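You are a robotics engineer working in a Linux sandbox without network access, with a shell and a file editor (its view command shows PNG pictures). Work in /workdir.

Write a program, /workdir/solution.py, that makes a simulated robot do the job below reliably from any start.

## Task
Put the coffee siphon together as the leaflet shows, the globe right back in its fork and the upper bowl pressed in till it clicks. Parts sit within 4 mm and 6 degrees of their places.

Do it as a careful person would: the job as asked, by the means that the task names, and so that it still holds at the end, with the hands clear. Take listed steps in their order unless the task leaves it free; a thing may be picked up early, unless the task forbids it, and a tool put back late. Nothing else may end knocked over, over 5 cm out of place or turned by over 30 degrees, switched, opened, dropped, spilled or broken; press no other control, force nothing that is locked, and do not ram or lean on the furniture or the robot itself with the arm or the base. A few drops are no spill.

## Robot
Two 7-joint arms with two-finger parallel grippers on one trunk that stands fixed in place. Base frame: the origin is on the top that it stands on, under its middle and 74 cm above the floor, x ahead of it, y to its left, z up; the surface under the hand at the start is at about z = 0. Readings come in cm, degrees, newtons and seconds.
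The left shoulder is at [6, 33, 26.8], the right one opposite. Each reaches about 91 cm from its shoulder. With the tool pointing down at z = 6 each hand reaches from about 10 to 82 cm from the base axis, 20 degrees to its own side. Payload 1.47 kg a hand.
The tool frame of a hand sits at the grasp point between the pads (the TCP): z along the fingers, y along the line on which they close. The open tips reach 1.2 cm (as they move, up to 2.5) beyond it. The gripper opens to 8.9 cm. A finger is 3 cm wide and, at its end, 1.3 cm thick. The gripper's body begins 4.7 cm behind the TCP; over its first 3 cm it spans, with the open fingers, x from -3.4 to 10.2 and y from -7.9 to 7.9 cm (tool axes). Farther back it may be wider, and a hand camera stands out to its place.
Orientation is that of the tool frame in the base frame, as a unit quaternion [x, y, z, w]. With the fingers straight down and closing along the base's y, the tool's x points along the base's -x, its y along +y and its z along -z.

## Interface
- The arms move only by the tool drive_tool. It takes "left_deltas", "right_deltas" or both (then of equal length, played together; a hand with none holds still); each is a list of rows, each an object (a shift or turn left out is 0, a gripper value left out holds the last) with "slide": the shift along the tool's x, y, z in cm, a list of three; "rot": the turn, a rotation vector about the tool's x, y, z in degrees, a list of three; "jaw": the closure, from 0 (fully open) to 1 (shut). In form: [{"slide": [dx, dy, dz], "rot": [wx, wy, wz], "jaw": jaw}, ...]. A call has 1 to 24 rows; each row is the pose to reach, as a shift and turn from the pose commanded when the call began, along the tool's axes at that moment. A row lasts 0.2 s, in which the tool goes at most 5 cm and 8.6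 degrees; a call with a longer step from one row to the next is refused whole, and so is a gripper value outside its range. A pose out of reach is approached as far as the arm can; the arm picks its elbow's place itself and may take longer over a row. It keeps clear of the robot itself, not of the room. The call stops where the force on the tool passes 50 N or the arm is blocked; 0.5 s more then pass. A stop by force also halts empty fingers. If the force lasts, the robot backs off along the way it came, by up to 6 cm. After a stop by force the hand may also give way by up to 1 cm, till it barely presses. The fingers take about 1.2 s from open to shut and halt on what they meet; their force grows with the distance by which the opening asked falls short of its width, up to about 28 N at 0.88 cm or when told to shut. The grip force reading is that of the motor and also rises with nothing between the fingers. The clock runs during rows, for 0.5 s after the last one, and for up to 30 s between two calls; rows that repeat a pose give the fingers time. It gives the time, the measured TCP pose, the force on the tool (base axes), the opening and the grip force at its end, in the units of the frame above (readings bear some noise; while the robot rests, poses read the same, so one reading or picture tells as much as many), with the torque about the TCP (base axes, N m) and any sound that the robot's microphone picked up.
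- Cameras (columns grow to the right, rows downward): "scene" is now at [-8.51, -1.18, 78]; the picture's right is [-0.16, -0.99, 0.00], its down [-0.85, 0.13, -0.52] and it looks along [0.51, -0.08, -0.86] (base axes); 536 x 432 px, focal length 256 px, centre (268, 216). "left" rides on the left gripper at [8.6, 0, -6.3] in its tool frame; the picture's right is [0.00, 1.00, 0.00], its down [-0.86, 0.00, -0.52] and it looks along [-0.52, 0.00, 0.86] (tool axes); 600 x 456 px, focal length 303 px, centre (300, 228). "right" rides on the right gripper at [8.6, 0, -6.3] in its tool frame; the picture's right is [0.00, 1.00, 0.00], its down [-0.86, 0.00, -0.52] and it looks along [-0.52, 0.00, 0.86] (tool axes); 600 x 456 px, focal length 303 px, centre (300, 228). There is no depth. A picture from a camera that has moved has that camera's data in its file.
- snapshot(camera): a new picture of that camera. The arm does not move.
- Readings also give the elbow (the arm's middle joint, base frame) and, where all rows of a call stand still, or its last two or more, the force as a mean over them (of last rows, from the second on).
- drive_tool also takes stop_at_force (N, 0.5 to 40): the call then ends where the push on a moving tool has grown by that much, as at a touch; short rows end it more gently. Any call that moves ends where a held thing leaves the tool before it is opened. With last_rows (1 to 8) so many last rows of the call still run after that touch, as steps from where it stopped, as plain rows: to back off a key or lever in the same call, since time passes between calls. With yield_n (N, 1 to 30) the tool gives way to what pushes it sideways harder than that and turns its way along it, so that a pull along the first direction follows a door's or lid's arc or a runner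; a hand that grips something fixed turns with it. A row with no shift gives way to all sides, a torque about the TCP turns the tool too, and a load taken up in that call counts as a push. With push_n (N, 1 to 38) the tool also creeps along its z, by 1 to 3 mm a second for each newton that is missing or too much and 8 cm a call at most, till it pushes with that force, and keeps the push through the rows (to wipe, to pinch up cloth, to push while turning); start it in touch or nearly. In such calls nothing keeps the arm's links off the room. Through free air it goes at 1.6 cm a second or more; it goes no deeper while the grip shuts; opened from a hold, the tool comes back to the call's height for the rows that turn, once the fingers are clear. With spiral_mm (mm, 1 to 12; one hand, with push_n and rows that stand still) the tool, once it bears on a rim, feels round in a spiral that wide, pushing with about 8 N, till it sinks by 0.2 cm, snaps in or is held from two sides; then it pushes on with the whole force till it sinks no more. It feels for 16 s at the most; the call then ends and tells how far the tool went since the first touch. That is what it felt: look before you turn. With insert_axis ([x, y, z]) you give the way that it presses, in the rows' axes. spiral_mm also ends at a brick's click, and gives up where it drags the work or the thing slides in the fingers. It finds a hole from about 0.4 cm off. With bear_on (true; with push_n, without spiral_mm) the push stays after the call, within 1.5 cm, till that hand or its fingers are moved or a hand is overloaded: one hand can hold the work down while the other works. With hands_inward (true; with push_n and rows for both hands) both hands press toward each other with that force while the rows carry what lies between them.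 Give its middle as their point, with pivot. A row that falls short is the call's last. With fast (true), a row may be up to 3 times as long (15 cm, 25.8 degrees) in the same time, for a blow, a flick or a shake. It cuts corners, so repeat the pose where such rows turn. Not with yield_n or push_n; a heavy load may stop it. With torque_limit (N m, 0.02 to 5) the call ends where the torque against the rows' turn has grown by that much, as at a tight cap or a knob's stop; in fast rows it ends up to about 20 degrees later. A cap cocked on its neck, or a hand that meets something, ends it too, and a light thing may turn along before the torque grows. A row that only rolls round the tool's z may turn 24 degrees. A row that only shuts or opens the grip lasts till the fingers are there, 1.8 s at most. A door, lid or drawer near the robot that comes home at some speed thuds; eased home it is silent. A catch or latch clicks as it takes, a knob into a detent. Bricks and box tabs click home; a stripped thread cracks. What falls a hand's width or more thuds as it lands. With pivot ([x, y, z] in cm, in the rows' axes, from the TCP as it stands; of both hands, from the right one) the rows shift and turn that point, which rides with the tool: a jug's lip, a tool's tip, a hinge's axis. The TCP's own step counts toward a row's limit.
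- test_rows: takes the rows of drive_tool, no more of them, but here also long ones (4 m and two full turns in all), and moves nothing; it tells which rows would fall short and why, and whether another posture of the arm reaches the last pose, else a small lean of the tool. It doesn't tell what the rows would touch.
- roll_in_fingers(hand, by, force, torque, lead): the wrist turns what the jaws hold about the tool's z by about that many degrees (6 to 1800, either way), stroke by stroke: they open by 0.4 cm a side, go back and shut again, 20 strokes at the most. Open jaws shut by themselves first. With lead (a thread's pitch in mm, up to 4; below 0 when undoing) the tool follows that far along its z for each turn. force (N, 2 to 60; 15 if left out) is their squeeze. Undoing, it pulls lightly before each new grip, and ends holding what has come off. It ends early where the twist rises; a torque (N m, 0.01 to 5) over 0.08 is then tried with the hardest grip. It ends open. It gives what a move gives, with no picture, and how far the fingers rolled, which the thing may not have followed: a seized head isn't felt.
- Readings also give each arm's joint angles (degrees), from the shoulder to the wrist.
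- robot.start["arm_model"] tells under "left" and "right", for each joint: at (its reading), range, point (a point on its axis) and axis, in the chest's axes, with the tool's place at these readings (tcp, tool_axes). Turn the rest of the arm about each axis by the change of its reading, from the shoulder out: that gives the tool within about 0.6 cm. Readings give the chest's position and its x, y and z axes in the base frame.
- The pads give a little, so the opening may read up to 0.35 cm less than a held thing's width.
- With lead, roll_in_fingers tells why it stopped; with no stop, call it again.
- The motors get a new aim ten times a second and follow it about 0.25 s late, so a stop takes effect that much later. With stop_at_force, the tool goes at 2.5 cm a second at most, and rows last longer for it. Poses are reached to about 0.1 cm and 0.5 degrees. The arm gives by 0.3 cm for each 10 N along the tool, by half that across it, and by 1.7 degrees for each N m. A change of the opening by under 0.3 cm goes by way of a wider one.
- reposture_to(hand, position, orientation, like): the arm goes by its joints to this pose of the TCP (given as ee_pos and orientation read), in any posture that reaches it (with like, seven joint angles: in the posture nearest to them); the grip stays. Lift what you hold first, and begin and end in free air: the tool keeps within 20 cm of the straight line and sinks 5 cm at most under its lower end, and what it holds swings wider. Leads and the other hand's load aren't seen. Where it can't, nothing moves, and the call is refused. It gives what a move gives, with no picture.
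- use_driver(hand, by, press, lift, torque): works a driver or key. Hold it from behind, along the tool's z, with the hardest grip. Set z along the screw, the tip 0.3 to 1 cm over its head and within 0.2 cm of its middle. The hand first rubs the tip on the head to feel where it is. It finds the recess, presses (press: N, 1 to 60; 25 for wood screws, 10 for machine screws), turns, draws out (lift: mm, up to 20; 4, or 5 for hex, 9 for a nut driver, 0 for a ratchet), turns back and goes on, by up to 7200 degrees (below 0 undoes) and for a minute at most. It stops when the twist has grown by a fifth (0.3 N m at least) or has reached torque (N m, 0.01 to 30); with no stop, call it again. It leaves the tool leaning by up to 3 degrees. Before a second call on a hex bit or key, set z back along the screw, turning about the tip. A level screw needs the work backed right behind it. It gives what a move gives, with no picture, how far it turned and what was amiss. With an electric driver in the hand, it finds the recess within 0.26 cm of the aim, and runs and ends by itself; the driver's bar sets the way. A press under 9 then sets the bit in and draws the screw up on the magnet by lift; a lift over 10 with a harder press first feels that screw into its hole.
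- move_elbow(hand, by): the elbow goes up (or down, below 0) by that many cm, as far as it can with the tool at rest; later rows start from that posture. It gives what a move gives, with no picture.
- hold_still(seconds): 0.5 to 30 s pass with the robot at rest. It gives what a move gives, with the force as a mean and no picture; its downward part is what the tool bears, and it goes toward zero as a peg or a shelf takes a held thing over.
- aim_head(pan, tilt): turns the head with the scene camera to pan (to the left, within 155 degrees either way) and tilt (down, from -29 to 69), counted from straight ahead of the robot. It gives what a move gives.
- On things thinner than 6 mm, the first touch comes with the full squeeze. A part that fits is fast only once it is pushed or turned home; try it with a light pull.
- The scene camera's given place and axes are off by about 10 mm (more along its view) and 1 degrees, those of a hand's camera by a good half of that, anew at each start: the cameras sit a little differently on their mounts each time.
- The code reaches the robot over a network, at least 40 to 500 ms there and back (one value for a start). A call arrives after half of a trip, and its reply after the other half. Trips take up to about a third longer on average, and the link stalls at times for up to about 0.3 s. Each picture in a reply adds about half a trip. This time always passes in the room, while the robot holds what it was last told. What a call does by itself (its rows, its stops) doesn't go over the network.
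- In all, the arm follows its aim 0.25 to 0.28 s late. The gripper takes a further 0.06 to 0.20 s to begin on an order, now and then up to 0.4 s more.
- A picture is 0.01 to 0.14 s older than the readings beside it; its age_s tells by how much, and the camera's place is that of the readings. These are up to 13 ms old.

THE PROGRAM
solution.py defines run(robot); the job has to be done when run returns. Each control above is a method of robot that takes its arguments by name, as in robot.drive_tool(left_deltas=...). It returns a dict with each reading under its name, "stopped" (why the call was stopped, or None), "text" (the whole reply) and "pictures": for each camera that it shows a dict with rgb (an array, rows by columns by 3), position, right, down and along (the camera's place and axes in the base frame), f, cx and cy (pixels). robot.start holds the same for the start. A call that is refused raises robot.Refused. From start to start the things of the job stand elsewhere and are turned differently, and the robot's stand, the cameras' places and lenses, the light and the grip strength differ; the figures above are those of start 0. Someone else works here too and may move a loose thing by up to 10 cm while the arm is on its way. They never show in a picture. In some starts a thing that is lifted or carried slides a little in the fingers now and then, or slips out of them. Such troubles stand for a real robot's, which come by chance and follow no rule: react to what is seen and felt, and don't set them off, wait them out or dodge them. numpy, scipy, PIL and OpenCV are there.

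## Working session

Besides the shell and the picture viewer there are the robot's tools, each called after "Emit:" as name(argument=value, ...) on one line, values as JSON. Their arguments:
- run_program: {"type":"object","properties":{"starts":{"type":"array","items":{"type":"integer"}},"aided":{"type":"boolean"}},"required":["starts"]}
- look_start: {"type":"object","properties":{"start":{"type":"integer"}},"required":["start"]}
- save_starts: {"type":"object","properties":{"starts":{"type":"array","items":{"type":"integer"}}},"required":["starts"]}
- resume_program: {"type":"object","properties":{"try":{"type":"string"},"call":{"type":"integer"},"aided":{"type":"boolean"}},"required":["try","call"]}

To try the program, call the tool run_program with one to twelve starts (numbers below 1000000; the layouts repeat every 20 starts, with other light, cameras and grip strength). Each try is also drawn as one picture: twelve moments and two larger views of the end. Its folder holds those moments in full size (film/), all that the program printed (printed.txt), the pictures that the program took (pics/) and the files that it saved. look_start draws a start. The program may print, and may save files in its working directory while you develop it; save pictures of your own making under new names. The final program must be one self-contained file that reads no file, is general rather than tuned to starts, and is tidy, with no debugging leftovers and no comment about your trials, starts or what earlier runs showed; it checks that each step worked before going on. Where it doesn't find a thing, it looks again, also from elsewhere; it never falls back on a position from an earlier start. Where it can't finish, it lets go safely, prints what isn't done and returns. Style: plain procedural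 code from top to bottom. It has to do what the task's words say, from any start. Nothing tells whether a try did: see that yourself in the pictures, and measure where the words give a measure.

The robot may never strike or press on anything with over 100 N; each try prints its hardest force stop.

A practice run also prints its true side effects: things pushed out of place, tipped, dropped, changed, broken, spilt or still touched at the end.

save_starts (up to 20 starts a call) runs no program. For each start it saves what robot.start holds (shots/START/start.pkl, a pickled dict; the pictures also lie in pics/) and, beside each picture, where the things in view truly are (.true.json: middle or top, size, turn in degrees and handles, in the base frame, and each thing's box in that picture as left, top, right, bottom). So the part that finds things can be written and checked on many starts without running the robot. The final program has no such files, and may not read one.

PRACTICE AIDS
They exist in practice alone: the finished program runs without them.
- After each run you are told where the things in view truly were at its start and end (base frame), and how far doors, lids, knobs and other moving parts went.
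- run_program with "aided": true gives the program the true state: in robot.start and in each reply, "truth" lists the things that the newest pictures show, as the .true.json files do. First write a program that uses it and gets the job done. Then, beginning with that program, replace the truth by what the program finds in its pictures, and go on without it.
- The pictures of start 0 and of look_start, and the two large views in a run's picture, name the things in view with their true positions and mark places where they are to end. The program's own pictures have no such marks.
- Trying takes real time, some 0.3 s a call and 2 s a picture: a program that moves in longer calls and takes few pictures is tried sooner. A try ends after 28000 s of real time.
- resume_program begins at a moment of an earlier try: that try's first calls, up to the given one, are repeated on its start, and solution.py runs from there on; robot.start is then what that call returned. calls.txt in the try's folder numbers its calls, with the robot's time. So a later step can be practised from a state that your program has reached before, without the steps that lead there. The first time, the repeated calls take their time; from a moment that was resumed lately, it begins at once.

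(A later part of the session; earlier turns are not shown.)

```bash
cd /workdir; cat src/e_move.py src/f_plan.py
```

```text
# ---------------------------------------------------------------- moving

CAMERA = shift(8.6, 0, -6.3) @ turn(y=-31.2) @ turn(z=90)


def surroundings(*without):
    return {name: T for name, T in state["things"].items() if name not in without}


def call(control, **arguments):
    """Use one of the robot's controls and keep its readings."""
    try:
        reply = getattr(state["robot"], control)(**arguments)
    except state["robot"].Refused as refusal:
        raise Trouble(f"{control} was refused: {refusal}") from refusal
    if "left_ee_pos" in reply:
        state["reading"] = reply
        state["sounds"] += re.findall(r"heard: (.*)", reply["text"])
        if state["held"]:
            hand, name, hold = state["held"]
            state["things"][name] = tool_pose(hand) @ inverse(hold)
    return reply


def clicked():
    """Whether the bowl has been heard to click in, and not to pop out again."""
    heard = re.findall("snap|click|pop", " ".join(state["sounds"]))
    return bool(heard) and heard[-1] != "pop"


def pause(seconds=0.5):
    call("hold_still", seconds=seconds)


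def check_hold():
    """Make sure that the part which is being carried is still between the fingers."""
    if state["held"]:
        hand, name, _ = state["held"]
        if state["reading"][hand + "_grip_force"] < 12 or state["reading"].get("stopped"):
            pause(1.5)
        if opening(hand) < 0.4 or state["reading"][hand + "_grip_force"] < 5:
            state["held"] = None
            del state["things"][name]
            state["doubted"].add(name)
            raise Trouble(f"the {name} is no longer in the fingers")


def snapshot(camera):
    return as_picture(camera, call("snapshot", camera=camera)["pictures"][camera])


def seems_gone(pictures, name):
    """Whether one of the pictures lacks a thing's edges where it should show them, and no other has them."""
    loose, lacking = {name: on_table(name, state["things"][name], 0.3)}, False
    for picture in pictures:
        share, sought = fit([picture], state["things"], loose, (5, 3, 2))[1][name]
        if share > 0.5 and sought > 15:
            return False
        lacking |= share < 0.33 and sought > (40 if picture["camera"] in HANDS else 15)
    return lacking


def look(camera):
    """A picture, taken at rest. Once the things are known, it also has to show that none has been moved."""
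    pause()
    check_hold()
    picture = snapshot(camera)
    watched = set() if "unseen" in state["things"] else set(state["things"]) - state["doubted"] - state["missed"]
    for name in sorted(watched - set(state["done"])):
        if seems_gone([picture], name) and seems_gone([snapshot(camera) for camera in CAMERA_SLACK], name):
            state["doubted"].add(name)
            state["missed"].add(name)
            raise Trouble(f"the {name} is not where it was")
    return picture


def drive(hand, poses, **options):
    """Move the tool through the poses, one row each. Returns why it stopped, or None."""
    for first in range(0, len(poses), 24):
        part = poses[first:first + 24]
        twists = [to_twist(inverse(state["aim"][hand]) @ T) for T in part]
        rows = [{"slide": d[:3].tolist(), "rot": d[3:].tolist()} for d in twists]
        stopped = call("drive_tool", **{hand + "_deltas": rows}, **options)["stopped"]
        if not stopped and (abs(to_twist(inverse(part[-1]) @ tool_pose(hand))) > [2, 2, 2, 5, 5, 5]).any():
            stopped = "out of reach"
        state["aim"][hand] = tool_pose(hand) if stopped else part[-1]
        check_hold()
        if stopped:
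            return stopped
    return None


def glide(hand, *poses, step=2.0, **options):
    """Move the tool in straight lines from pose to pose. Returns why it stopped, or None."""
    return drive(hand, polyline([state["aim"][hand], *poses], step, 2 * step)[1:], **options)


def home_in(hand, goal, **options):
    """Glide to a pose and take up what the arm lags behind its aim. Returns why it stopped, or None."""
    stopped = glide(hand, goal, **options)
    for _ in range(3):
        miss = inverse(tool_pose(hand)) @ goal
        if stopped or (abs(to_twist(miss)) < [0.04, 0.04, 0.04, 0.25, 0.25, 0.25]).all():
            break
        stopped = glide(hand, state["aim"][hand] @ miss, **options)
    return stopped


def set_opening(hand, width):
    call("drive_tool", **{hand + "_deltas": [{"jaw": float(np.clip(1 - width / OPEN, 0, 1))}]})


def reposture(hand, end, goal):
    """Take the arm to a posture, in halves if the robot refuses the whole way. Tells whether it got there."""
    try:
        stopped = call("reposture_to", hand=hand, position=goal[:3, 3].tolist(), like=end.tolist(),
                       orientation=Rotation.from_matrix(goal[:3, :3]).as_quat().tolist())["stopped"]
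    except Trouble:
        middle = (joints(hand) + end) / 2
        return (abs(end - middle).max() > 8 and reposture(hand, middle, chain(hand, middle)[0][0])
                and abs(joints(hand) - end).max() < 1.5 * abs(end - middle).max() and reposture(hand, end, goal))
    state["aim"][hand] = tool_pose(hand) if stopped else goal
    check_hold()
    if stopped:
        raise Trouble(f"the {hand} arm stopped: {stopped}")
    elbows = chain(hand, [joints(hand), end])[1][:, 3]
    return np.linalg.norm(elbows[0] - elbows[1]) < 4 and abs(joints(hand) - end).max() < 60


def travel(options, things):
    """Take an arm to the best that it can reach of (cost, hand, tool pose, posture, opening or None).

    Where the robot refuses a route or leaves it, a new one is planned. Returns the option's index, or None.
    """
    order = list(range(len(options)))
    if options and "unseen" not in things:
        look("scene")
    for _ in range(4):
        k, route = first_route([options[i] for i in order], things)
        if not route:
            break
        chosen = order.pop(k)
        _, hand, goal, _, width = options[chosen]
        if width is not None:
            set_opening(hand, width)
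        stops = [q for a, b in zip(route, route[1:]) for q in np.linspace(a, b, int(abs(b - a).max() / 60) + 2)[1:]]
        if all(reposture(hand, q, goal if q is stops[-1] else chain(hand, q)[0][0]) for q in stops):
            return chosen
        order = [i for i in order if options[i][1] == hand] + [chosen]
    return None


def go_to_one_of(hand, poses):
    """Take the empty hand to the easiest of the poses. Tells whether there was one."""
    things = surroundings()
    poses = poses[world_gap(moved(poses, carried_balls(hand)), things) > 2.5]
    ranked = rank_postures(hand, poses[:, None], things, joints(hand), 6)[:3] if len(poses) else []
    return travel([(cost, hand, poses[i], q[0], None) for cost, i, q in ranked], things) is not None


def view_poses(target, away, leans, bearings, rolls=range(0, 360, 30)):
    """Tool poses that aim the hand's camera at a point, leaning from straight above toward the bearings."""
    return np.array([shift(*target) @ turn(z=b) @ turn(y=lean) @ shift(z=away) @ turn(z=r - b) @ turn(x=180)
                     for lean in leans for b in bearings for r in rolls]) @ inverse(CAMERA)


def park(hand):
    """Fold an arm away, high and to its own side, with its camera on the table there."""
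    side = 1 if hand == "left" else -1
    for x, y in ((36, 48), (46, 36), (20, 52)):
        poses = view_poses((x, side * y, 0), 58, [20], [side * 130])
        if np.linalg.norm((tool_pose(hand) @ CAMERA - poses[0] @ CAMERA)[:3, 3]) < 2 or go_to_one_of(hand, poses):
            return


def withdraw(hand):
    """Draw a hand, with what it holds, out from among the things and up."""
    tool, balls = tool_pose(hand), carried_balls(hand)
    things = surroundings("unseen", *(state["held"] or ())[1:2])
    if tool[2, 3] > 40 and world_gap(moved(tool[None], balls), things)[0] > 2.5:
        return
    frame = state["things"].get("stand", np.eye(4))
    ways = [-tool[:3, 2]] + [(frame @ turn(z=a))[:3, 0] + 0.04 * UP for a in range(0, 360, 45)]
    rise, choices = shift(z=max(34 - tool[2, 3], 9)), []
    for out in [0 * UP] + [far * way for far in (4, 8, 14) for way in ways]:
        corners = [shift(*out) @ tool, rise @ shift(*out) @ tool]
        path = polyline([tool, *corners], 1.5, 1)[1:]
        postures, kept = follow(hand, joints(hand)[None], path[None, ::3])
        gaps = np.r_[world_gap(moved(path, balls), things), arm_gap(hand, postures[0], things)]
        choices.append((np.sum(np.maximum(0.5 - gaps, 0) ** 2) + 0.02 * np.linalg.norm(out) + 0.5 * (not kept[0]),
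                        corners))
    corners = min(choices, key=lambda choice: choice[0])[1]
    glide(hand, corners[0], shift(z=6) @ corners[0], stop_at_force=8)
    glide(hand, shift(z=corners[1][2, 3] - state["aim"][hand][2, 3]) @ state["aim"][hand], step=3)


# ---------------------------------------------------------------- ways to take a part and to put it in

HOST = {"burner": "stand", "globe": "stand", "bowl": "globe", "rod": "bowl", "lid": "bowl"}
SEAT = {"burner": BASE_TOP, "globe": FORK_TOP - COLLAR_LOW, "bowl": GLOBE_TOP - BOWL_SEAT,
        "rod": BOWL_RIM - ROD_SUNK - ROD_TOP, "lid": BOWL_RIM - LID_SEAT}

# The hand's angle from the vertical as it sets the burner under the fork, with its camera underneath or on top.
UNDER_FORK = (49, -73)

# A burner that lies on its shoulder can't be turned all the way in one hold; let go at this tilt, it rocks upright.
ROCKS_UPRIGHT = 24


def grip(width, height, inset, tilt, cost=0.0, final=True):
    """A hold across a part's axis, whose point at this height lies inset from the fingertips.

    tilt: the hand's angle from the axis, above 0 with its camera underneath.
    final: whether the part can be put in with this hold, and not only be moved on the table.
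    """
    pose = shift(z=height) @ turn(y=tilt) @ turn(x=180) @ shift(z=inset - tip_depth(width))
    return {"width": width, "pose": pose, "cost": cost, "final": final}


GRIPS = {
    "burner": [grip(4.9, 2.5, 0.9, 42, 0.5), grip(4.9, 2.45, 0.85, -66)]
    + [grip(4.9, 1.9, 1.0, t, abs(t) / 30, final=False) for t in (0, -25, 25, -50, 50)]
    + [grip(4.9, 1.7, 1.0, t, 2.5, final=False) for t in (-90, -78, 78, 90)],
    "globe": [grip(4.92, 10.9, 1.0, 0)] + [grip(4.92, 11.2, 0.95, t, 5) for t in (-20, 20)]
    + [grip(4.92, 11.55, 0.9, t, 7) for t in (-85, -60, 60, 85)]
    + [grip(4.92, 10.5, 1.2, t, 6, final=False) for t in (-80, -55, 55, 80)]
    + [grip(7.76, 3.8, 1.1, t, 7, final=False) for t in (-135, -110, -85, -62, 62, 85, 110, 135)],
    "bowl": [grip(5.84, 15.2, 1.5, t, abs(abs(t) - 80) / 40) for t in (-95, -75, -55, 55, 75, 95)]
    + [grip(5.84, 17.3, 1.2, t, 2.5) for t in (-90, -70, 70, 90)]
    + [grip(3.1, 7.5, 0.75, t, 1, final=False) for t in (-105, -90, -70, 70, 90, 105)]
    + [grip(1.16, 6.0, 0.8, t, 2.5, final=False) for t in (-90, 90)]
    + [grip(1.16, 4.5, 0.7, t, 3.5, final=False) for t in (-70, 70)],
    "rod": [grip(1.3, 11.8, 0.9, 0)] + [grip(1.3, 12.0, 0.8, t, 5) for t in (-25, 25)]
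    + [grip(1.3, 12.2, 0.5, t, 6) for t in (-92, 92)]
    + [grip(2.0, height, inset, side * t, 7, final=False) for side in (-1, 1) for height, inset, t in (
        (5.3, 0.9, 93), (4.6, 0.4, 68), (6.0, 0.4, 118), (3.9, -0.2, 48), (6.7, -0.2, 138))],
    "lid": [grip(1.78, 2.5, 0.9, 0)] + [grip(1.78, 2.8, 0.7, t, 5) for t in (-20, 20)]
    + [grip(6.16, 1.9, 0.8, t, 7) for t in (-95, -80, 80, 95)] + [grip(6.16, 0.8, 0.7, 150, 7, final=False)],
}


def seat(name):
    """Where a part belongs, with the x axis of the stand."""
    host = state["things"][HOST[name]]
    z = host[:3, 2]
    y = unit(np.cross(z, state["things"]["stand"][:3, 0]))
    T = host.copy()
    T[:3, :3] = np.array([np.cross(y, z), y, z]).T
    return T @ shift(z=SEAT[name])


def is_due(name):
    """Whether all parts that come before this one are in place."""
    return set(PARTS[:PARTS.index(name)]) <= set(state["done"])


def between(poses, counts):
    """A path through the poses with so many steps from each to the next."""
    out = [poses[0]]
    for a, b, n in zip(poses, poses[1:], counts):
        d = to_twist(inverse(a) @ b)
        out += [a @ from_twist(d * k / n) for k in range(1, n + 1)]
    return np.array(out)


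def hold_on(T, tool):
    """The tool's pose on a part, with the part's frame spun about its axis as in the grips."""
    hold = inverse(T) @ tool
    return turn(z=-np.degrees(np.arctan2(hold[0, 1], -hold[1, 1]))) @ hold


def way_in(name, hold, spin):
    """Four poses of a part on its way to where it is let go. hold is the tool's pose on the part."""
    T, spun = seat(name), turn(z=spin)
    if name == "burner":
        tilt = np.degrees(np.arctan2(-hold[0, 2], -hold[2, 2]))
        side, angle = np.sign(tilt), np.clip(UNDER_FORK[int(tilt < 0)] - tilt, -14, 14)
        lean = shift(2.3 * np.sign(angle)) @ turn(y=angle) @ shift(-2.3 * np.sign(angle))
        return np.array([T @ spun @ shift(side * x, 0, z) @ lean for x, z in ((6, 5), (4, 0.9), (0, 0.9), (0, 0))])
    if name == "globe":
        return np.array([T @ shift(x, 0, z) @ spun for x, z in ((8, 4), (7.5, 0.35), (-0.07, 0.35), (-0.07, 0))])
    fingers_on_rim = ROD_SUNK + ROD_TOP - apply(hold, finger_balls(1.3)[:, :3])[:, 2].min()
    heights = {"bowl": (13, 11, 2.5, 0), "rod": (15.5, 14, 6, fingers_on_rim + 0.35), "lid": (6, 3, 1.2, 0)}[name]
    return np.array([T @ shift(z=z) @ spun for z in heights])


def way_out(name, tool, far):
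    """Where the open hand draws back to from a part that it has put in."""
    if name == "burner":
        return shift(*(-far * unit(tool[:3, 2] * [1, 1, 0]) + UP)) @ tool
    return shift(z=0.5) @ tool @ shift(z=-far)


def squeeze_cost(gap):
    return 2.5 * np.maximum(1.2 - gap, 0) ** 2 + 0.2 * np.maximum(3 - gap, 0)


def ways_to_put(name, hold, width, spins=None):
    """Tool paths that put a part in and leave it, as (cost, path, spin)."""
    things, found = surroundings(name), []
    strangers = surroundings(*PARTS[:PARTS.index(name) + 1], "stand")
    balls, load = hand_balls(width + 0.8), thing_balls(name)
    for spin in spins or np.arange(0, 360, 7.5 if name == "burner" else 15):
        poses = way_in(name, hold, spin) @ hold
        for first, far in ((poses[0], 7), (shift(z=2) @ poses[1], 4.5)):
            path = between([first, *poses[1:], way_out(name, poses[-1], far)], (2, 4, 1, 3))
            palm = world_gap(moved(path, PALM), things).min()
            if palm < 0.35 or world_gap(moved(path, balls), things).min() < 0.03:
                continue
            gap = min(palm, world_gap(moved(path[:8] @ inverse(hold), load), strangers).min())
            if gap > 0.35:
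                found.append((squeeze_cost(gap) + (7 - far) / 2, path, spin))
                break
    return found


def ways_to_push():
    """Tool paths on which shut fingertips come up to the globe's collar from before the fork, as (cost, path)."""
    globe, fingers, found = state["things"]["globe"], finger_balls(0), []
    tips = fingers[(fingers[:, 3] == 0) & (fingers[:, 2] > tip_depth(0) - 1.2), :3]
    for bearing, tilt, roll in product(range(-120, 121, 30), (30, 45, 65, 90), range(0, 360, 90)):
        tool = turn(z=bearing) @ turn(y=tilt) @ turn(x=180) @ turn(z=roll)
        points = apply(tool, tips)
        lead = points[points[:, 0] < points[:, 0].min() + 0.15].mean(0)
        for z in (-0.9, -0.4, 0.5):
            touch = globe @ shift(*[COLLAR_RADIUS, 0, GLOBE_TOP + z] - lead) @ tool
            near = shift(*globe[:3, 0]) @ touch
            path = np.array([near @ shift(z=-6), near @ shift(z=-3), near, touch])
            gap = min(world_gap(moved(path, hand_balls(0)), surroundings("globe")).min(),
                      world_gap(moved(path[:3], hand_balls(0)), {"globe": globe}).min())
            if gap > 0.3 and world_gap(moved(touch[None], fingers), {"globe": globe})[0] < 0.3:
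                found.append((squeeze_cost(gap) + squeeze_cost(world_gap(moved(path, PALM), surroundings()).min() - 0.7)
                              + abs(bearing) / 45, path))
                break
    return found


def own_side_first(hand, ways):
    """The ways, with more cost on those in which the wrist crosses over into the other arm's view."""
    side = 1 if hand == "left" else -1
    return [(cost + 2 * max(side * path[7][1, 2], 0), path, spin) for cost, path, spin in ways]


def natural_tilts(name):
    """The tilts at which a part can be set down: its usual one, and the one at which it may lie now."""
    tilt = angle_between(state["things"][name][:3, 2], UP)
    if name == "burner" and tilt > 110:
        return [ROCKS_UPRIGHT]
    return [t for t in TILTS[name] if t == TILTS[name][0] or abs(t - tilt) < 18]


def settled(name, T):
    """The pose in which a part that is let go on the table comes to rest."""
    tilt = min(TILTS[name], key=lambda t: abs(t - angle_between(T[:3, 2], UP)))
    return shift(*centre_of(name, T)[:2]) @ turn(z=np.degrees(np.arctan2(T[1, 2], T[0, 2]))) @ resting(name, tilt)


def free_spots(name, tilt, count):
    """Poses at this tilt in which a part stands on free table, the roomiest and nearest first."""
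    pose, near = resting(name, tilt), state["things"][name][:2, 3]
    sides_in = -ConvexHull(state["table"]).equations
    grid = np.mgrid[6:80:3, -54:55:3].reshape(2, -1).T
    grid = grid[(grid @ sides_in[:, :2].T + sides_in[:, 2]).min(1) > 2]
    turned = np.array([turn(z=a) @ pose for a in (range(0, 360, 30) if tilt else [0])])
    poses = np.concatenate([shift(x, y) @ turned for x, y in grid])
    points = apply(poses, thing_balls(name)[::5, :3])
    inside = (points[..., :2] @ sides_in[:, :2].T + sides_in[:, 2]).min((1, 2))
    posts = np.array([MAST[0], column_balls("left")[0], column_balls("right")[0]])
    from_posts = np.linalg.norm(points[:, :, None, :2] - posts[:, :2], axis=-1).min((1, 2)) - 10
    gap = distance(surroundings(name, "unseen"), points.reshape(-1, 3), 9).reshape(len(poses), -1).min(1)
    room = np.min([gap, from_posts, 3 * inside + 4, 0 * gap + 9], 0)
    worth = room - np.linalg.norm(poses[:, :2, 3] - near, axis=1) / 20
    spots = []
    for pose in poses[[i for i in np.argsort(-worth) if room[i] > 1]]:
        if all(np.linalg.norm(pose[:3, 3] - s[:3, 3]) + angle_between(pose[:3, 2], s[:3, 2]) / 10 > 8 for s in spots):
            spots.append(pose)
            if len(spots) == count:
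                break
    return spots


def ways_to_set_down(name, hold, width, spots):
    """Tool paths that set a part down at one of the spots and leave it, as (cost, path, spot)."""
    things, found, balls = surroundings(name, "unseen"), [], hand_balls(width + 1.0)
    for k, spot in enumerate(spots):
        tools = np.array([spot @ turn(z=spin) @ hold for spin in range(0, 360, 15)])
        for tool in tools[(tools[:, 2, 2] < 0.12) & (abs(tools[:, 2, 1]) < 0.3)]:
            path = between([shift(z=9) @ tool, tool, shift(z=1) @ tool @ shift(z=-7)], (3, 2))
            if world_gap(moved(path, balls), things).min() > 0.15:
                found.append((squeeze_cost(world_gap(moved(path, PALM), things).min()) + 0.4 * k + 4 * abs(tool[2, 1]),
                              path, spot))
    return found


def ways_clear(name, T, tool, balls):
    """The shortest ways by which a hand gets a part that it holds clear of the others, as (cost, poses)."""
    things, load, found = surroundings(name), thing_balls(name), []
    at_first = np.minimum(distance(things, apply(T, load[:, :3])) - 0.15, 0.4)
    floor = -3.0 if at_first.min() < -0.6 and T[2, 2] > 0.8 else np.minimum(at_first, 0.4)
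    ahead = T[:3, 2] if T[2, 2] < 0.9 else state["things"]["stand"][:3, 0]
    height = 14 if name in ("bowl", "rod") and T[2, 3] > 7.5 else 8
    for far in (0, 2, 4, 6, 8, 11, 14):
        for a in np.arctan2(ahead[1], ahead[0]) + np.arange(8 if far else 1) * np.pi / 4:
            x, y = far * np.cos(a), far * np.sin(a)
            moves = between([np.eye(4), shift(z=0.5), shift(x, y, 0.5), shift(x, y, height)], (1, 6, 6))
            gaps = distance(things, apply(moves @ T, load[:, :3]).reshape(-1, 3)).reshape(len(moves), -1)
            if (gaps >= floor).all() and world_gap(moved(moves @ tool, balls), things).min() > 0.15:
                found.append((0.3 * far + squeeze_cost(gaps[8:].min()) / 3 * bool(far), moves[[1, 7, 13]] @ tool))
        if found:
            break
    return found


def ways_to_take(name, T, hold):
    """Tool paths that take a thing and lift it, as (cost, path, opening on the way there)."""
    things, found = surroundings(name), []
    shut = hand_balls(hold["width"])
    level = np.degrees(np.arctan2(T[2, 1], T[2, 0]))
    tools = np.array([T @ turn(z=level + spin) @ hold["pose"] for spin in range(0, 360, 15)])
    tools[:, 2, 3] += np.clip(0.21 - world_gap(moved(tools, shut), {}), 0, 0.35)
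    tools = tools[tools[:, 2, 2] < (0.1 if T[2, 3] > 10 else -0.2)]
    for tool in tools[world_gap(moved(tools, shut), things) > 0.2] if len(tools) else []:
        best = None
        for extra, before in [(e, b) for e in (2.6, 1.2) for b in (tool @ shift(z=-7), shift(z=7) @ tool)]:
            width = min(hold["width"] + extra, OPEN)
            balls = moved(between([before, tool], [5]), hand_balls(width))
            gap = world_gap(balls, things).min()
            cost = squeeze_cost(gap) + (2.6 - extra) * 0.7
            if gap > 0.2 and (not best or cost < best[0] - 0.05) and world_gap(balls[:-1], {name: T}).min() > 0.2:
                best = cost, before, width
        roll = abs(np.degrees(np.arcsin(tool[2, 1])))
        for cost, poses in ways_clear(name, T, tool, shut) if best else []:
            found.append((best[0] + cost + roll / 15 + hold["cost"],
                          between([best[1], tool, *poses], (2, 1, 3, 2)), best[2]))
    return found


def best_postures(hand, ways, things, tries=8):
    """The ways that the arm can follow, as (cost, way, postures), the best first."""
    if not ways:
        return []
    ranked = rank_postures(hand, np.array([way[1] for way in ways]), things, joints(hand), tries)
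    return sorted([(cost + ways[i][0], ways[i], q) for cost, i, q in ranked], key=lambda entry: entry[0])


def plans_to_take(name, T, spots=None):
    """Ways to take a part so that the same hand can put it in, or set it down at one of the spots.

    Each is (cost, hand, hold, way, postures), and the best comes first.
    """
    plans = []
    for hold in sorted(GRIPS[name], key=lambda hold: hold["cost"]):
        if (spots is None and not hold["final"]) or (plans and plans[0][0] < hold["cost"] + 2):
            continue
        takes = ways_to_take(name, T, hold)
        if not takes:
            continue
        if spots is None:
            onward = ways_to_put(name, hold["pose"], hold["width"])
        else:
            onward = ways_to_set_down(name, hold["pose"], hold["width"], spots)
        for hand in HANDS:
            ends = best_postures(hand, onward, surroundings(name))
            if ends:
                spare = ends[min(3, len(ends) - 1)][0] + 2 / len(ends)
                plans += [(cost + spare, hand, hold, way, q)
                          for cost, way, q in best_postures(hand, takes, surroundings())[:3]]
        plans.sort(key=lambda plan: plan[0])
    return plans
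```

```bash
cd /workdir; cat src/g_look.py src/h_steps.py
```

```text
# ---------------------------------------------------------------- looking

# For the left hand, and mirrored for the right: the point aimed at, the camera's lean, bearing and roll.
OVERVIEWS = (((50, 0), 15, 135, 90), ((42, 20), 12, 60, 180), ((22, 0), 20, 45, 260))
SEARCH_ORDER = ("burner", "lid", "globe", "bowl", "rod")
CLOSE_REACHES = (8, 6, 4, 3, 2, 2)

# The space that is kept clear of while things are being looked for; this pose lowers it to the height of a part.
ONLY_PARTS_UNSEEN = shift(z=-15)

# How far aside a part may seem to sit. The globe can be pushed back; the others are centred by their seats.
ASIDE = {"burner": 0.45, "globe": 1.0, "bowl": 0.55, "rod": 0.5, "lid": 0.45}


def look_round(hand, marks, count, seen_from, distances=(24, 32, 42), leans=(45, 60, 72)):
    """Pictures by one hand's camera from different sides, on which the marks show.

    seen_from: the directions of earlier pictures, to which those of the new ones are added.
    """
    point, pictures = marks.mean(0), []
    balls = np.r_[MAST, arm_balls(*chain(other(hand), joints(other(hand))))[0], column_balls("left"),
                  column_balls("right"), moved(tool_pose(other(hand)), PALM[PALM[:, 3] > 0])]
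    poses = np.concatenate([view_poses(point, d, leans, range(0, 360, 20), range(0, 360, 45)) for d in distances])
    poses = poses.reshape(-1, 8, 4, 4)
    ways = (poses[:, 0] @ CAMERA)[:, :3, 3] - point
    shown = in_sight(np.repeat(point + ways, len(marks), 0), np.tile(marks, (len(ways), 1)),
                     surroundings("unseen"), balls, 3.3).reshape(len(ways), -1).mean(1)
    for _ in range(count):
        sameness = np.max([0 * shown] + [(unit(ways[:, :2]) @ unit(way[:2])) ** 2 for way in seen_from[-2:]], 0)
        order = np.argsort(0.4 * sameness + np.linalg.norm(ways, axis=1) / 100 - shown)
        if not any(go_to_one_of(hand, poses[group].reshape(-1, 4, 4))
                   for group in np.split(order, [6, 12, 20, 30, 42, 58, 80, 110])):
            break
        pictures.append(look(hand))
        seen_from.append(pictures[-1]["pose"][:3, 3] - point)
    return pictures


def axis_marks(T, low, high):
    return apply(T, np.linspace(low, high, 5)[:, None] * UP)


def look_closely(marks, count, distances=(24, 32, 42)):
    """Pictures of the marks from different sides, by the nearer hand and, if need be, by the other one."""
    pictures, seen_from = [], []
    for hand in sorted(free_hands(), key=lambda hand: np.linalg.norm(column_balls(hand)[0, :2] - marks[0, :2])):
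        if len(pictures) < count:
            pictures += look_round(hand, marks, count - len(pictures), seen_from, distances)
            park(hand)
    return pictures


def seat_marks(name):
    return axis_marks(seat(name), 0, SHAPES[name]["box"][1][2])


def creep():
    """How far the globe hangs out from the back of its fork."""
    return (inverse(state["things"]["stand"]) @ state["things"]["globe"])[0, 3]


def follow_globe(pictures):
    """Measure where the globe hangs in its fork, and let the parts that are in place go along."""
    loose = {"stand": (state["things"]["stand"], np.array([0.3, 0.3, 0.1, FIRM, FIRM, 1])),
             "globe": (state["things"]["globe"], np.array([0.4, 0.4, 0.1, FIRM, FIRM, FIRM]))}
    things, support = fit(pictures, surroundings("unseen"), loose, CLOSE_REACHES)
    if all(share > ENOUGH[name] and sought > 50 for name, (share, sought) in support.items()):
        state["things"]["stand"] = things["stand"]
        aside = shift(*(inverse(things["stand"]) @ things["globe"])[:2, 3])
        for name in sorted(state["done"], key=PARTS.index):
            state["things"][name] = seat(name) @ aside if name == "globe" else seat(name)


def in_place(pictures, name):
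    """Measure a part that has been put in. Tells whether it sits in its place; None if it doesn't show."""
    place = seat(name)
    things, support = fit(pictures, {**surroundings("unseen"), name: place}, {name: adrift(name, place, 0.5, 4)},
                          CLOSE_REACHES)
    share, sought = support[name]
    if sought < 20:
        return None
    off = centre_of(name, things[name]) - centre_of(name, place)
    good = bool(share > 0.75 * ENOUGH[name] and np.hypot(*off[:2]) < ASIDE[name] and abs(off[2]) < 0.38
                and angle_between(things[name][:3, 2], UP) < 5)
    if good:
        state["things"][name] = shift(*off[:2] * (name == "globe")) @ place
    return good


def check_done(pictures):
    """A part no longer counts as done where the pictures, and then a closer look, show it out of its place."""
    for name in sorted(state["done"], key=PARTS.index):
        if in_place(pictures, name) is False and in_place(look_closely(seat_marks(name), 3), name) is False:
            print(f"The {name} is out of its place.")
            state["done"].remove(name)
            state["doubted"].add(name)


def overview(swing):
    """Pictures of the whole table from the head and from both hands, whose bearings are swung by so much."""
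    call("aim_head", pan=0, tilt=62)
    pictures = [look(camera) for camera in CAMERA_SLACK]
    for hand in free_hands():
        side = 1 if hand == "left" else -1
        for (x, y), lean, bearing, roll in OVERVIEWS:
            rolls = [90 + side * (roll + d) for d in (-20, 0, 20)]
            if go_to_one_of(hand, view_poses((x, side * y, 0), 54 + 12 * ("bowl" in state["done"]),
                                             [lean + abs(swing) / 6], [side * (bearing + swing)], rolls)):
                pictures.append(look(hand))
        if state["done"] and "stand" in state["things"]:
            pictures += look_round(hand, axis_marks(state["things"]["stand"], 4, 8 * len(state["done"])), 1,
                                   [p["pose"][:3, 3] - state["things"]["stand"][:3, 3] for p in pictures[-4:-3]],
                                   distances=(42, 50), leans=(40, 50))
        park(hand)
    return pictures


def examine(pictures, name, last):
    """Look closely where a part seems to be, or was last, and find it there whichever way round it is."""
    places, visited = [state["things"][name]] if name in state["things"] else [], []
    places += [T for _, T in guesses(pictures, name, 12) if not clashes(name, T)][:3] + last
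    for T in places:
        middle = centre_of(name, T)
        if any(np.linalg.norm(middle - earlier) < 5 for earlier in visited):
            continue
        visited.append(middle)
        close = look_closely(middle[None], 3)
        if len(close) > 1:
            recognise(close, name, [T] + any_way_round(close, name, middle), stricter=0.08)
        if name in state["things"]:
            if (is_due(name) and np.linalg.norm((state["things"][name] - seat(name))[:3, 3]) < 1
                    and (name != "bowl" or clicked()) and in_place(close, name)):
                state["done"].append(name)
            return


def find_parts(pictures, thoroughly):
    """Find the parts that are neither in place nor in hand; those in doubt also from close by."""
    loose = [name for name in SEARCH_ORDER if name not in state["done"] and name not in (state["held"] or ())[1:2]]
    last = {name: [state["things"][name]] if name in state["things"] else [] for name in loose}
    for name in loose:
        if last[name] and (name in state["doubted"] or not recognise(pictures, name, last[name])):
            state["things"].pop(name, None)
            state["doubted"].add(name)
    for name in loose:
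        if name not in state["things"]:
            find(pictures, name, last[name] + ([seat(name)] if name in state["doubted"] and is_due(name) else []))
    for name in loose:
        if name in state["doubted"] or (thoroughly and name not in state["things"]):
            examine(pictures, name, last[name])
        if name in state["things"]:
            state["doubted"].discard(name)


def survey():
    """Find every thing anew, and learn the cameras' errors the first time. What is hidden stays where it was."""
    cameras, pictures, troubles = () if state["table"] else tuple(CAMERA_SLACK), [], len(state["troubles"])
    state["doubted"] -= set(FIXTURES)
    before = surroundings("unseen", *state["doubted"])
    for swing in (0, 60):
        state["things"]["unseen"] = np.eye(4)
        pictures += overview(swing + troubles * 25 % 50 - 10 * bool(troubles))
        for name in FIXTURES:
            if not (name in state["things"] and recognise(pictures, name, [state["things"][name]])):
                find(pictures, name, [], cameras if name != "leaflet" else ())
        if "stand" not in state["things"]:
            continue
        if "leaflet" in state["things"]:
            state["things"]["unseen"] = ONLY_PARTS_UNSEEN
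        for name in sorted(state["done"], key=PARTS.index):
            state["things"][name] = seat(name)
        check_done(pictures)
        find_parts(pictures, thoroughly=swing > 0)
        if set(state["things"]) >= {*FIXTURES, *PARTS}:
            break
    state["things"] = {**before, **surroundings("unseen")}
    if "stand" not in state["things"]:
        raise Trouble("the stand is nowhere to be seen")
    if cameras:
        loose = {name: on_table(name, T) for name, T in surroundings("leaflet").items()}
        state["things"] = fit(pictures, state["things"], loose, (5, 4, 3, 2, 2), cameras)[0]
        feet = [apply(T, thing_balls(name)[:, :3]) for name, T in state["things"].items()]
        feet = np.concatenate(feet + [column_balls(hand)[:, :3] for hand in HANDS] + [[[0, 0, 0]]])
        state["table"] = feet[feet[:, 2] < 1, :2].tolist()


# ---------------------------------------------------------------- the steps

AWKWARD = 11
MOST_TROUBLES, MOST_ALIKE = 16, 5
FIRM_PRESS, MOST_PRESS = 5, 18
CREPT = 0.16

# How much lower the rod goes from where the fingers are just over the bowl's rim: only their pads fit in.
PADS_IN_BOWL = 1.1

# The heights, on a part, between which it meets its host.
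JOINT = {"burner": (0, 4), "globe": (6, 11), "bowl": (-2, 12), "rod": (-3, 10), "lid": (-3, 3)}


def confirm(picture, name):
    """Bring the poses of a part and of those round it up to date from a close picture."""
    near = [n for n in PARTS if n in state["things"] and n not in state["done"]
            and np.linalg.norm(centre_of(n, state["things"][n]) - centre_of(name, state["things"][name])) < 18]
    loose = {n: on_table(n, state["things"][n], 0.6) for n in near}
    things, support = fit([picture], state["things"], loose, CLOSE_REACHES)
    for n, (share, sought) in support.items():
        if share < (0.8 * ENOUGH[n] if n == name else 0.2) and sought > (15 if n == name else 80):
            state["doubted"].add(n)
            raise Trouble(f"the {n} is not where it was")
        if share > ENOUGH[n] and sought > (15 if n == name else 60):
            state["things"][n] = things[n]


def take(name, plans):
    """Take a part by the first of the plans to whose start there is a free route, and lift it."""
    k = travel([(cost, hand, way[1][0], q[0], way[2]) for cost, hand, _, way, q in plans], surroundings())
    if k is None:
        raise Trouble(f"there is no way to take the {name}")
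    _, hand, hold, (_, path, width), _ = plans[k]
    state["doubted"].add(name)
    on_part = inverse(state["things"][name]) @ path
    for k in (1, 2):
        confirm(look(hand), name)
        path = state["things"][name] @ on_part
        if world_gap(moved(path[:3], hand_balls(width)), surroundings(name)).min() < 0.05:
            raise Trouble(f"there is no room for the fingers at the {name}")
        if glide(hand, path[k], stop_at_force=6) and np.linalg.norm((tool_pose(hand) - path[2])[:3, 3]) > 0.25:
            raise Trouble(f"the hand met something on its way to the {name}")
    set_opening(hand, 0)
    if abs(opening(hand) - hold["width"]) > 0.45:
        set_opening(hand, width)
        raise Trouble(f"the fingers did not close on the {name} as they should")
    state["taken from"], state["tries"] = state["things"][name], 0
    state["held"] = hand, name, hold_on(state["things"][name], tool_pose(hand))
    if glide(hand, *path[3:], stop_at_force=10):
        glide(hand, path[2], stop_at_force=4)
        let_go(path[0])
        raise Trouble(f"the {name} did not come clear")


def let_go(away):
    """Open the fingers a little and draw the hand back to a pose."""
    (hand, name, _), state["held"] = state["held"], None
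    state["doubted"].add(name)
    set_opening(hand, opening(hand) + 0.9)
    if glide(hand, away, stop_at_force=5):
        raise Trouble("the hand met something as it drew back")


def bring(ways):
    """Carry the held part to the start of the best of the ways. Returns that way and its postures."""
    hand, name, _ = state["held"]
    ranked = best_postures(hand, ways, surroundings(name))
    k = travel([(cost, hand, way[1][0], q[0], None) for cost, way, q in ranked], surroundings(name))
    if k is None:
        raise Trouble(f"there is no way to carry the {name} on")
    return ranked[k][1:]


def set_down(spots):
    """Set the held part down at one of the spots and leave it."""
    hand, name, hold = state["held"]
    (_, path, _), _ = bring(ways_to_set_down(name, hold, opening(hand), spots))
    if not glide(hand, shift(z=1) @ path[3], stop_at_force=4):
        glide(hand, shift(z=-1.5) @ path[3], step=0.25, stop_at_force=3)
    let_go(tool_pose(hand) @ inverse(path[3]) @ path[-1])
    park(hand)


def effort(name, mover, T):
    """The cost of putting a part in, were the mover at this pose, or gone."""
    things = state["things"]
    state["things"] = surroundings(mover) if T is None else {**things, mover: T}
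    plans = plans_to_take(name, state["things"][name])
    state["things"] = things
    return plans[0][0] if plans else np.inf


def move_aside(mover, name, limit):
    """Move a part to a free spot, if the named part can then be put in for less than the limit."""
    T, spots = state["things"][mover], []
    if mover != name and effort(name, mover, None) >= limit:
        return False
    for spot in [spot for tilt in natural_tilts(mover) for spot in free_spots(mover, tilt, 5)]:
        there = settled(mover, spot)
        if effort(name, mover, there) < limit and (mover == name or effort(mover, mover, there) < AWKWARD):
            spots.append(spot)
            plans = plans_to_take(mover, T, spots)
            if plans:
                take(mover, plans)
                set_down(spots)
                state["things"][mover] = settled(mover, state["things"][mover])
                return True
    return False


def measure(pictures, first):
    """Measure how the held part sits in the fingers, and where its host is. Tells whether it showed."""
    hand, name, _ = state["held"]
    tool, host, T = tool_pose(hand), HOST[name], state["things"][HOST[name]]
    play = np.array([0.4, 0.08, 0.4, 0.3, 3, 0.3]) if first else np.array([0.12, 0.04, 0.12, 0.1, 0.7, 0.1])
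    sway = {"stand": (0.3, 0.3, 0.1, FIRM, FIRM, 1), "globe": (0.3, 0.3, 0.15, FIRM, FIRM, FIRM),
            "bowl": (0.2, 0.2, 0.15, 1, 1, FIRM)}[host]
    slides = [(0, 0, 0)] + [(x, z, a) for a in (0, -12, 12, -25, 25) for x, z in ((0, 0.6), (0.7, 0), (-0.7, 0))]
    best = None
    for x, z, angle in slides if first else slides[:1]:
        start = tool @ shift(x, 0, z) @ turn(y=angle) @ inverse(state["held"][2])
        loose = {name: (tool, play * (2 if best else 1)),
                 host: (T @ shift(z=BOWL_SEAT * (host == "bowl")), np.array(sway) * (1 if first else 0.4))}
        things, support = fit(pictures, {**state["things"], name: start}, loose, CLOSE_REACHES)
        if not best or support[name][0] > best[1][name][0] + 0.03:
            best = things, support
        if best[1][name][0] > ENOUGH[name] + 0.12:
            break
    things, support = best
    if first and support[host][0] < 0.85 * ENOUGH[host]:
        raise Trouble(f"the {host} is not where it was")
    if support[name][0] < 0.9 * ENOUGH[name] and (first or support[name][1] > 30):
        return False
    state["held"] = hand, name, hold_on(things[name], tool)
    state["things"].update(things)
    return True


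def height_over(goal):
    return state["things"][state["held"][1]][2, 3] - goal[2, 3]


def press_home(hand):
    """Press the held bowl down in small steps till it has clicked and sits firm, and ease off."""
    for _ in range(15):
        push = state["reading"][hand + "_force"][2]
        if push > (FIRM_PRESS if clicked() else MOST_PRESS) or glide(hand, shift(z=-0.12) @ state["aim"][hand]):
            break
    glide(hand, shift(z=tool_pose(hand)[2, 3] - state["aim"][hand][2, 3]) @ state["aim"][hand], step=0.3)
    return clicked()


def insert(spin):
    """Guide the held part from before its host to its place. Tells whether it got there."""
    hand, name, hold = state["held"]
    poses, state["sounds"] = way_in(name, hold, spin), []
    home_in(hand, poses[1] @ hold, stop_at_force=4)
    glide(hand, state["aim"][hand] @ inverse(tool_pose(hand)) @ poses[2] @ hold, step=0.6, stop_at_force=3)
    if np.linalg.norm((state["things"][name] - poses[2])[:3, 3]) > 0.35:
        return False
    if not measure([look(hand), look(other(hand))], first=False):
        return False
    hold = state["held"][2]
    poses = way_in(name, hold, spin)
    home_in(hand, poses[2] @ hold, stop_at_force=3)
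    beyond = shift(z=-PADS_IN_BOWL if name == "rod" else -0.4)
    glide(hand, beyond @ state["aim"][hand] @ inverse(tool_pose(hand)) @ poses[3] @ hold, step=0.2, stop_at_force=3)
    if name == "bowl":
        return height_over(poses[3]) < 1.2 and press_home(hand)
    return height_over(poses[3]) < 0.33


def put_in(name):
    """Put the held part in its place, watched by the other hand, and check it after letting go."""
    hand, seen_from = state["held"][0], []
    state["tries"] += 1
    for _ in range(4):
        hold = state["held"][2]
        (_, path, spin), postures = bring(own_side_first(hand, ways_to_put(name, hold, opening(hand))))
        state["booked"] = {hand: postures[[4, 7, 10]]}
        if glide(hand, path[2], stop_at_force=4):
            glide(hand, path[0])
        marks = np.r_[axis_marks(state["things"][name], *JOINT[name]),
                      axis_marks(seat(name), *JOINT[name])[:3 if name in PARTS[2:] else 5] if name != "rod" else
                      axis_marks(seat(name), 4, 13)]
        pictures = [look(hand)] + look_round(other(hand), marks, 2, seen_from)
        state["booked"] = {}
        if measure(pictures, first=True):
            ways = ways_to_put(name, state["held"][2], opening(hand), [spin])
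            if best_postures(hand, ways, surroundings(name), 1):
                path = ways[0][1]
                if insert(spin):
                    break
            back = shift(*(tool_pose(hand) - path[7])[:2, 3] * (name in PARTS[2:])) @ path
            glide(hand, shift(z=max(back[6, 2, 3] - tool_pose(hand)[2, 3], 0)) @ tool_pose(hand), back[2], back[0],
                  stop_at_force=10)
        park(other(hand))
    else:
        raise Trouble(f"the {name} does not go in")
    let_go(tool_pose(hand) @ inverse(path[7]) @ path[-1])
    pictures = [look(hand), look(other(hand))]
    if "globe" in state["done"]:
        follow_globe(pictures)
    if not in_place(pictures, name):
        pictures += look_round(other(hand), seat_marks(name), 2, seen_from)
        if not in_place(pictures, name):
            raise Trouble(f"the {name} does not sit in its place")
    state["done"].append(name)
    state["doubted"].discard(name)
    park(other(hand))
    park(hand)


def push_back():
    """Where the globe has crept forward in its fork, push it right back with shut fingertips."""
    for _ in range(2):
        if "globe" not in state["done"] or creep() < CREPT:
            return
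        ways = ways_to_push()
        plans = sorted(((cost, hand, way[1], q) for hand in HANDS
                        for cost, way, q in best_postures(hand, ways, surroundings(), 4)[:4]), key=lambda plan: plan[0])
        k = travel([(cost, hand, path[0], q[0], 0) for cost, hand, path, q in plans], surroundings())
        if k is None:
            return
        _, hand, path, _ = plans[k]
        if not glide(hand, path[2], stop_at_force=3):
            glide(hand, shift(*-(creep() + 0.4) * seat("globe")[:3, 0]) @ path[3], step=0.1, stop_at_force=2)
        glide(hand, path[2], path[0], stop_at_force=8)
        park(hand)
        follow_globe(look_closely(axis_marks(seat("globe"), 7, 11), 2))


def install(name):
    """Get a part from where it is to its place; if need be, it or a neighbour is moved aside first."""
    if name not in state["things"]:
        raise Trouble(f"the {name} is nowhere to be seen")
    plans = plans_to_take(name, state["things"][name])
    if not plans or plans[0][0] > AWKWARD:
        places = np.array([state["things"][name][:3, 3], seat(name)[:3, 3]])
        later = sorted((n for n in PARTS[PARTS.index(name) + 1:] if n in state["things"]),
                       key=lambda n: distance({n: state["things"][n]}, places, 99).min())
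        if any(move_aside(mover, name, plans[0][0] - 3 if plans else np.inf) for mover in (name, *later)):
            plans = plans_to_take(name, state["things"][name])
    take(name, plans)
    put_in(name)


def clear_hands():
    """Take the hands out of the way; one that holds a part only rises."""
    state["booked"] = {}
    for hand in HANDS:
        withdraw(hand)
    state["things"]["unseen"] = np.eye(4)
    for hand in free_hands():
        park(hand)


def lay_aside():
    """Set the held part down wherever there is room: as it rests by itself if that can be done."""
    _, name, hold = state["held"]
    state["things"].pop("unseen", None)
    hanging = angle_between(hold[:3, 2], -UP)
    set_down([state["taken from"]] * (name == "rod")
             + [spot for tilt in natural_tilts(name) + [hanging / 4, hanging] for spot in free_spots(name, tilt, 7)])


def take_stock():
    """Find out how things stand. A part in hand is kept if it is due and has been tried only once."""
    clear_hands()
    survey()
    if state["held"] and not (is_due(state["held"][1]) and state["tries"] == 1):
        lay_aside()
        survey()


def give_up():
    """Leave everything at rest, with the hands empty."""
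    for _ in range(3):
        try:
            clear_hands()
            if state["held"]:
                lay_aside()
            return
        except Trouble as trouble:
            print(f"Trouble: {trouble}.")


def assemble():
    """Put in every part that is not in place yet, and make sure at the end that all of them still are."""
    if state["held"]:
        put_in(state["held"][1])
    push_back()
    for name in PARTS:
        if name not in state["done"]:
            install(name)
            push_back()
    check_done(look_closely(axis_marks(state["things"]["stand"], 3, 30), 2, (42, 50)))
    if len(state["done"]) < len(PARTS):
        raise Trouble("a part has left its place")


def run(robot):
    start, troubles = robot.start, []
    state.update(robot=robot, reading=start, errors={camera: np.zeros(6) for camera in CAMERA_SLACK},
                 arms={hand: arm_model(start["arm_model"][hand], np.array(start["chest position"])) for hand in HANDS},
                 things={}, table=[], done=[], doubted=set(), missed=set(), held=None, booked={}, sounds=[], plans=0,
                 troubles=troubles)
    state["aim"] = {hand: tool_pose(hand) for hand in HANDS}
    while len(troubles) < MOST_TROUBLES and not any(troubles.count(t) >= MOST_ALIKE for t in troubles):
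        try:
            take_stock()
            assemble()
            break
        except Trouble as trouble:
            print(f"Trouble: {trouble}.")
            troubles.append(str(trouble))
    else:
        give_up()
    if len(state["done"]) < len(PARTS):
        print("Not in place: " + ", ".join(name for name in PARTS if name not in state["done"]) + ".")
    elif creep() > 2 * CREPT:
        print("The globe is not right back in its fork.")
    else:
        print("The siphon is put together.")
```

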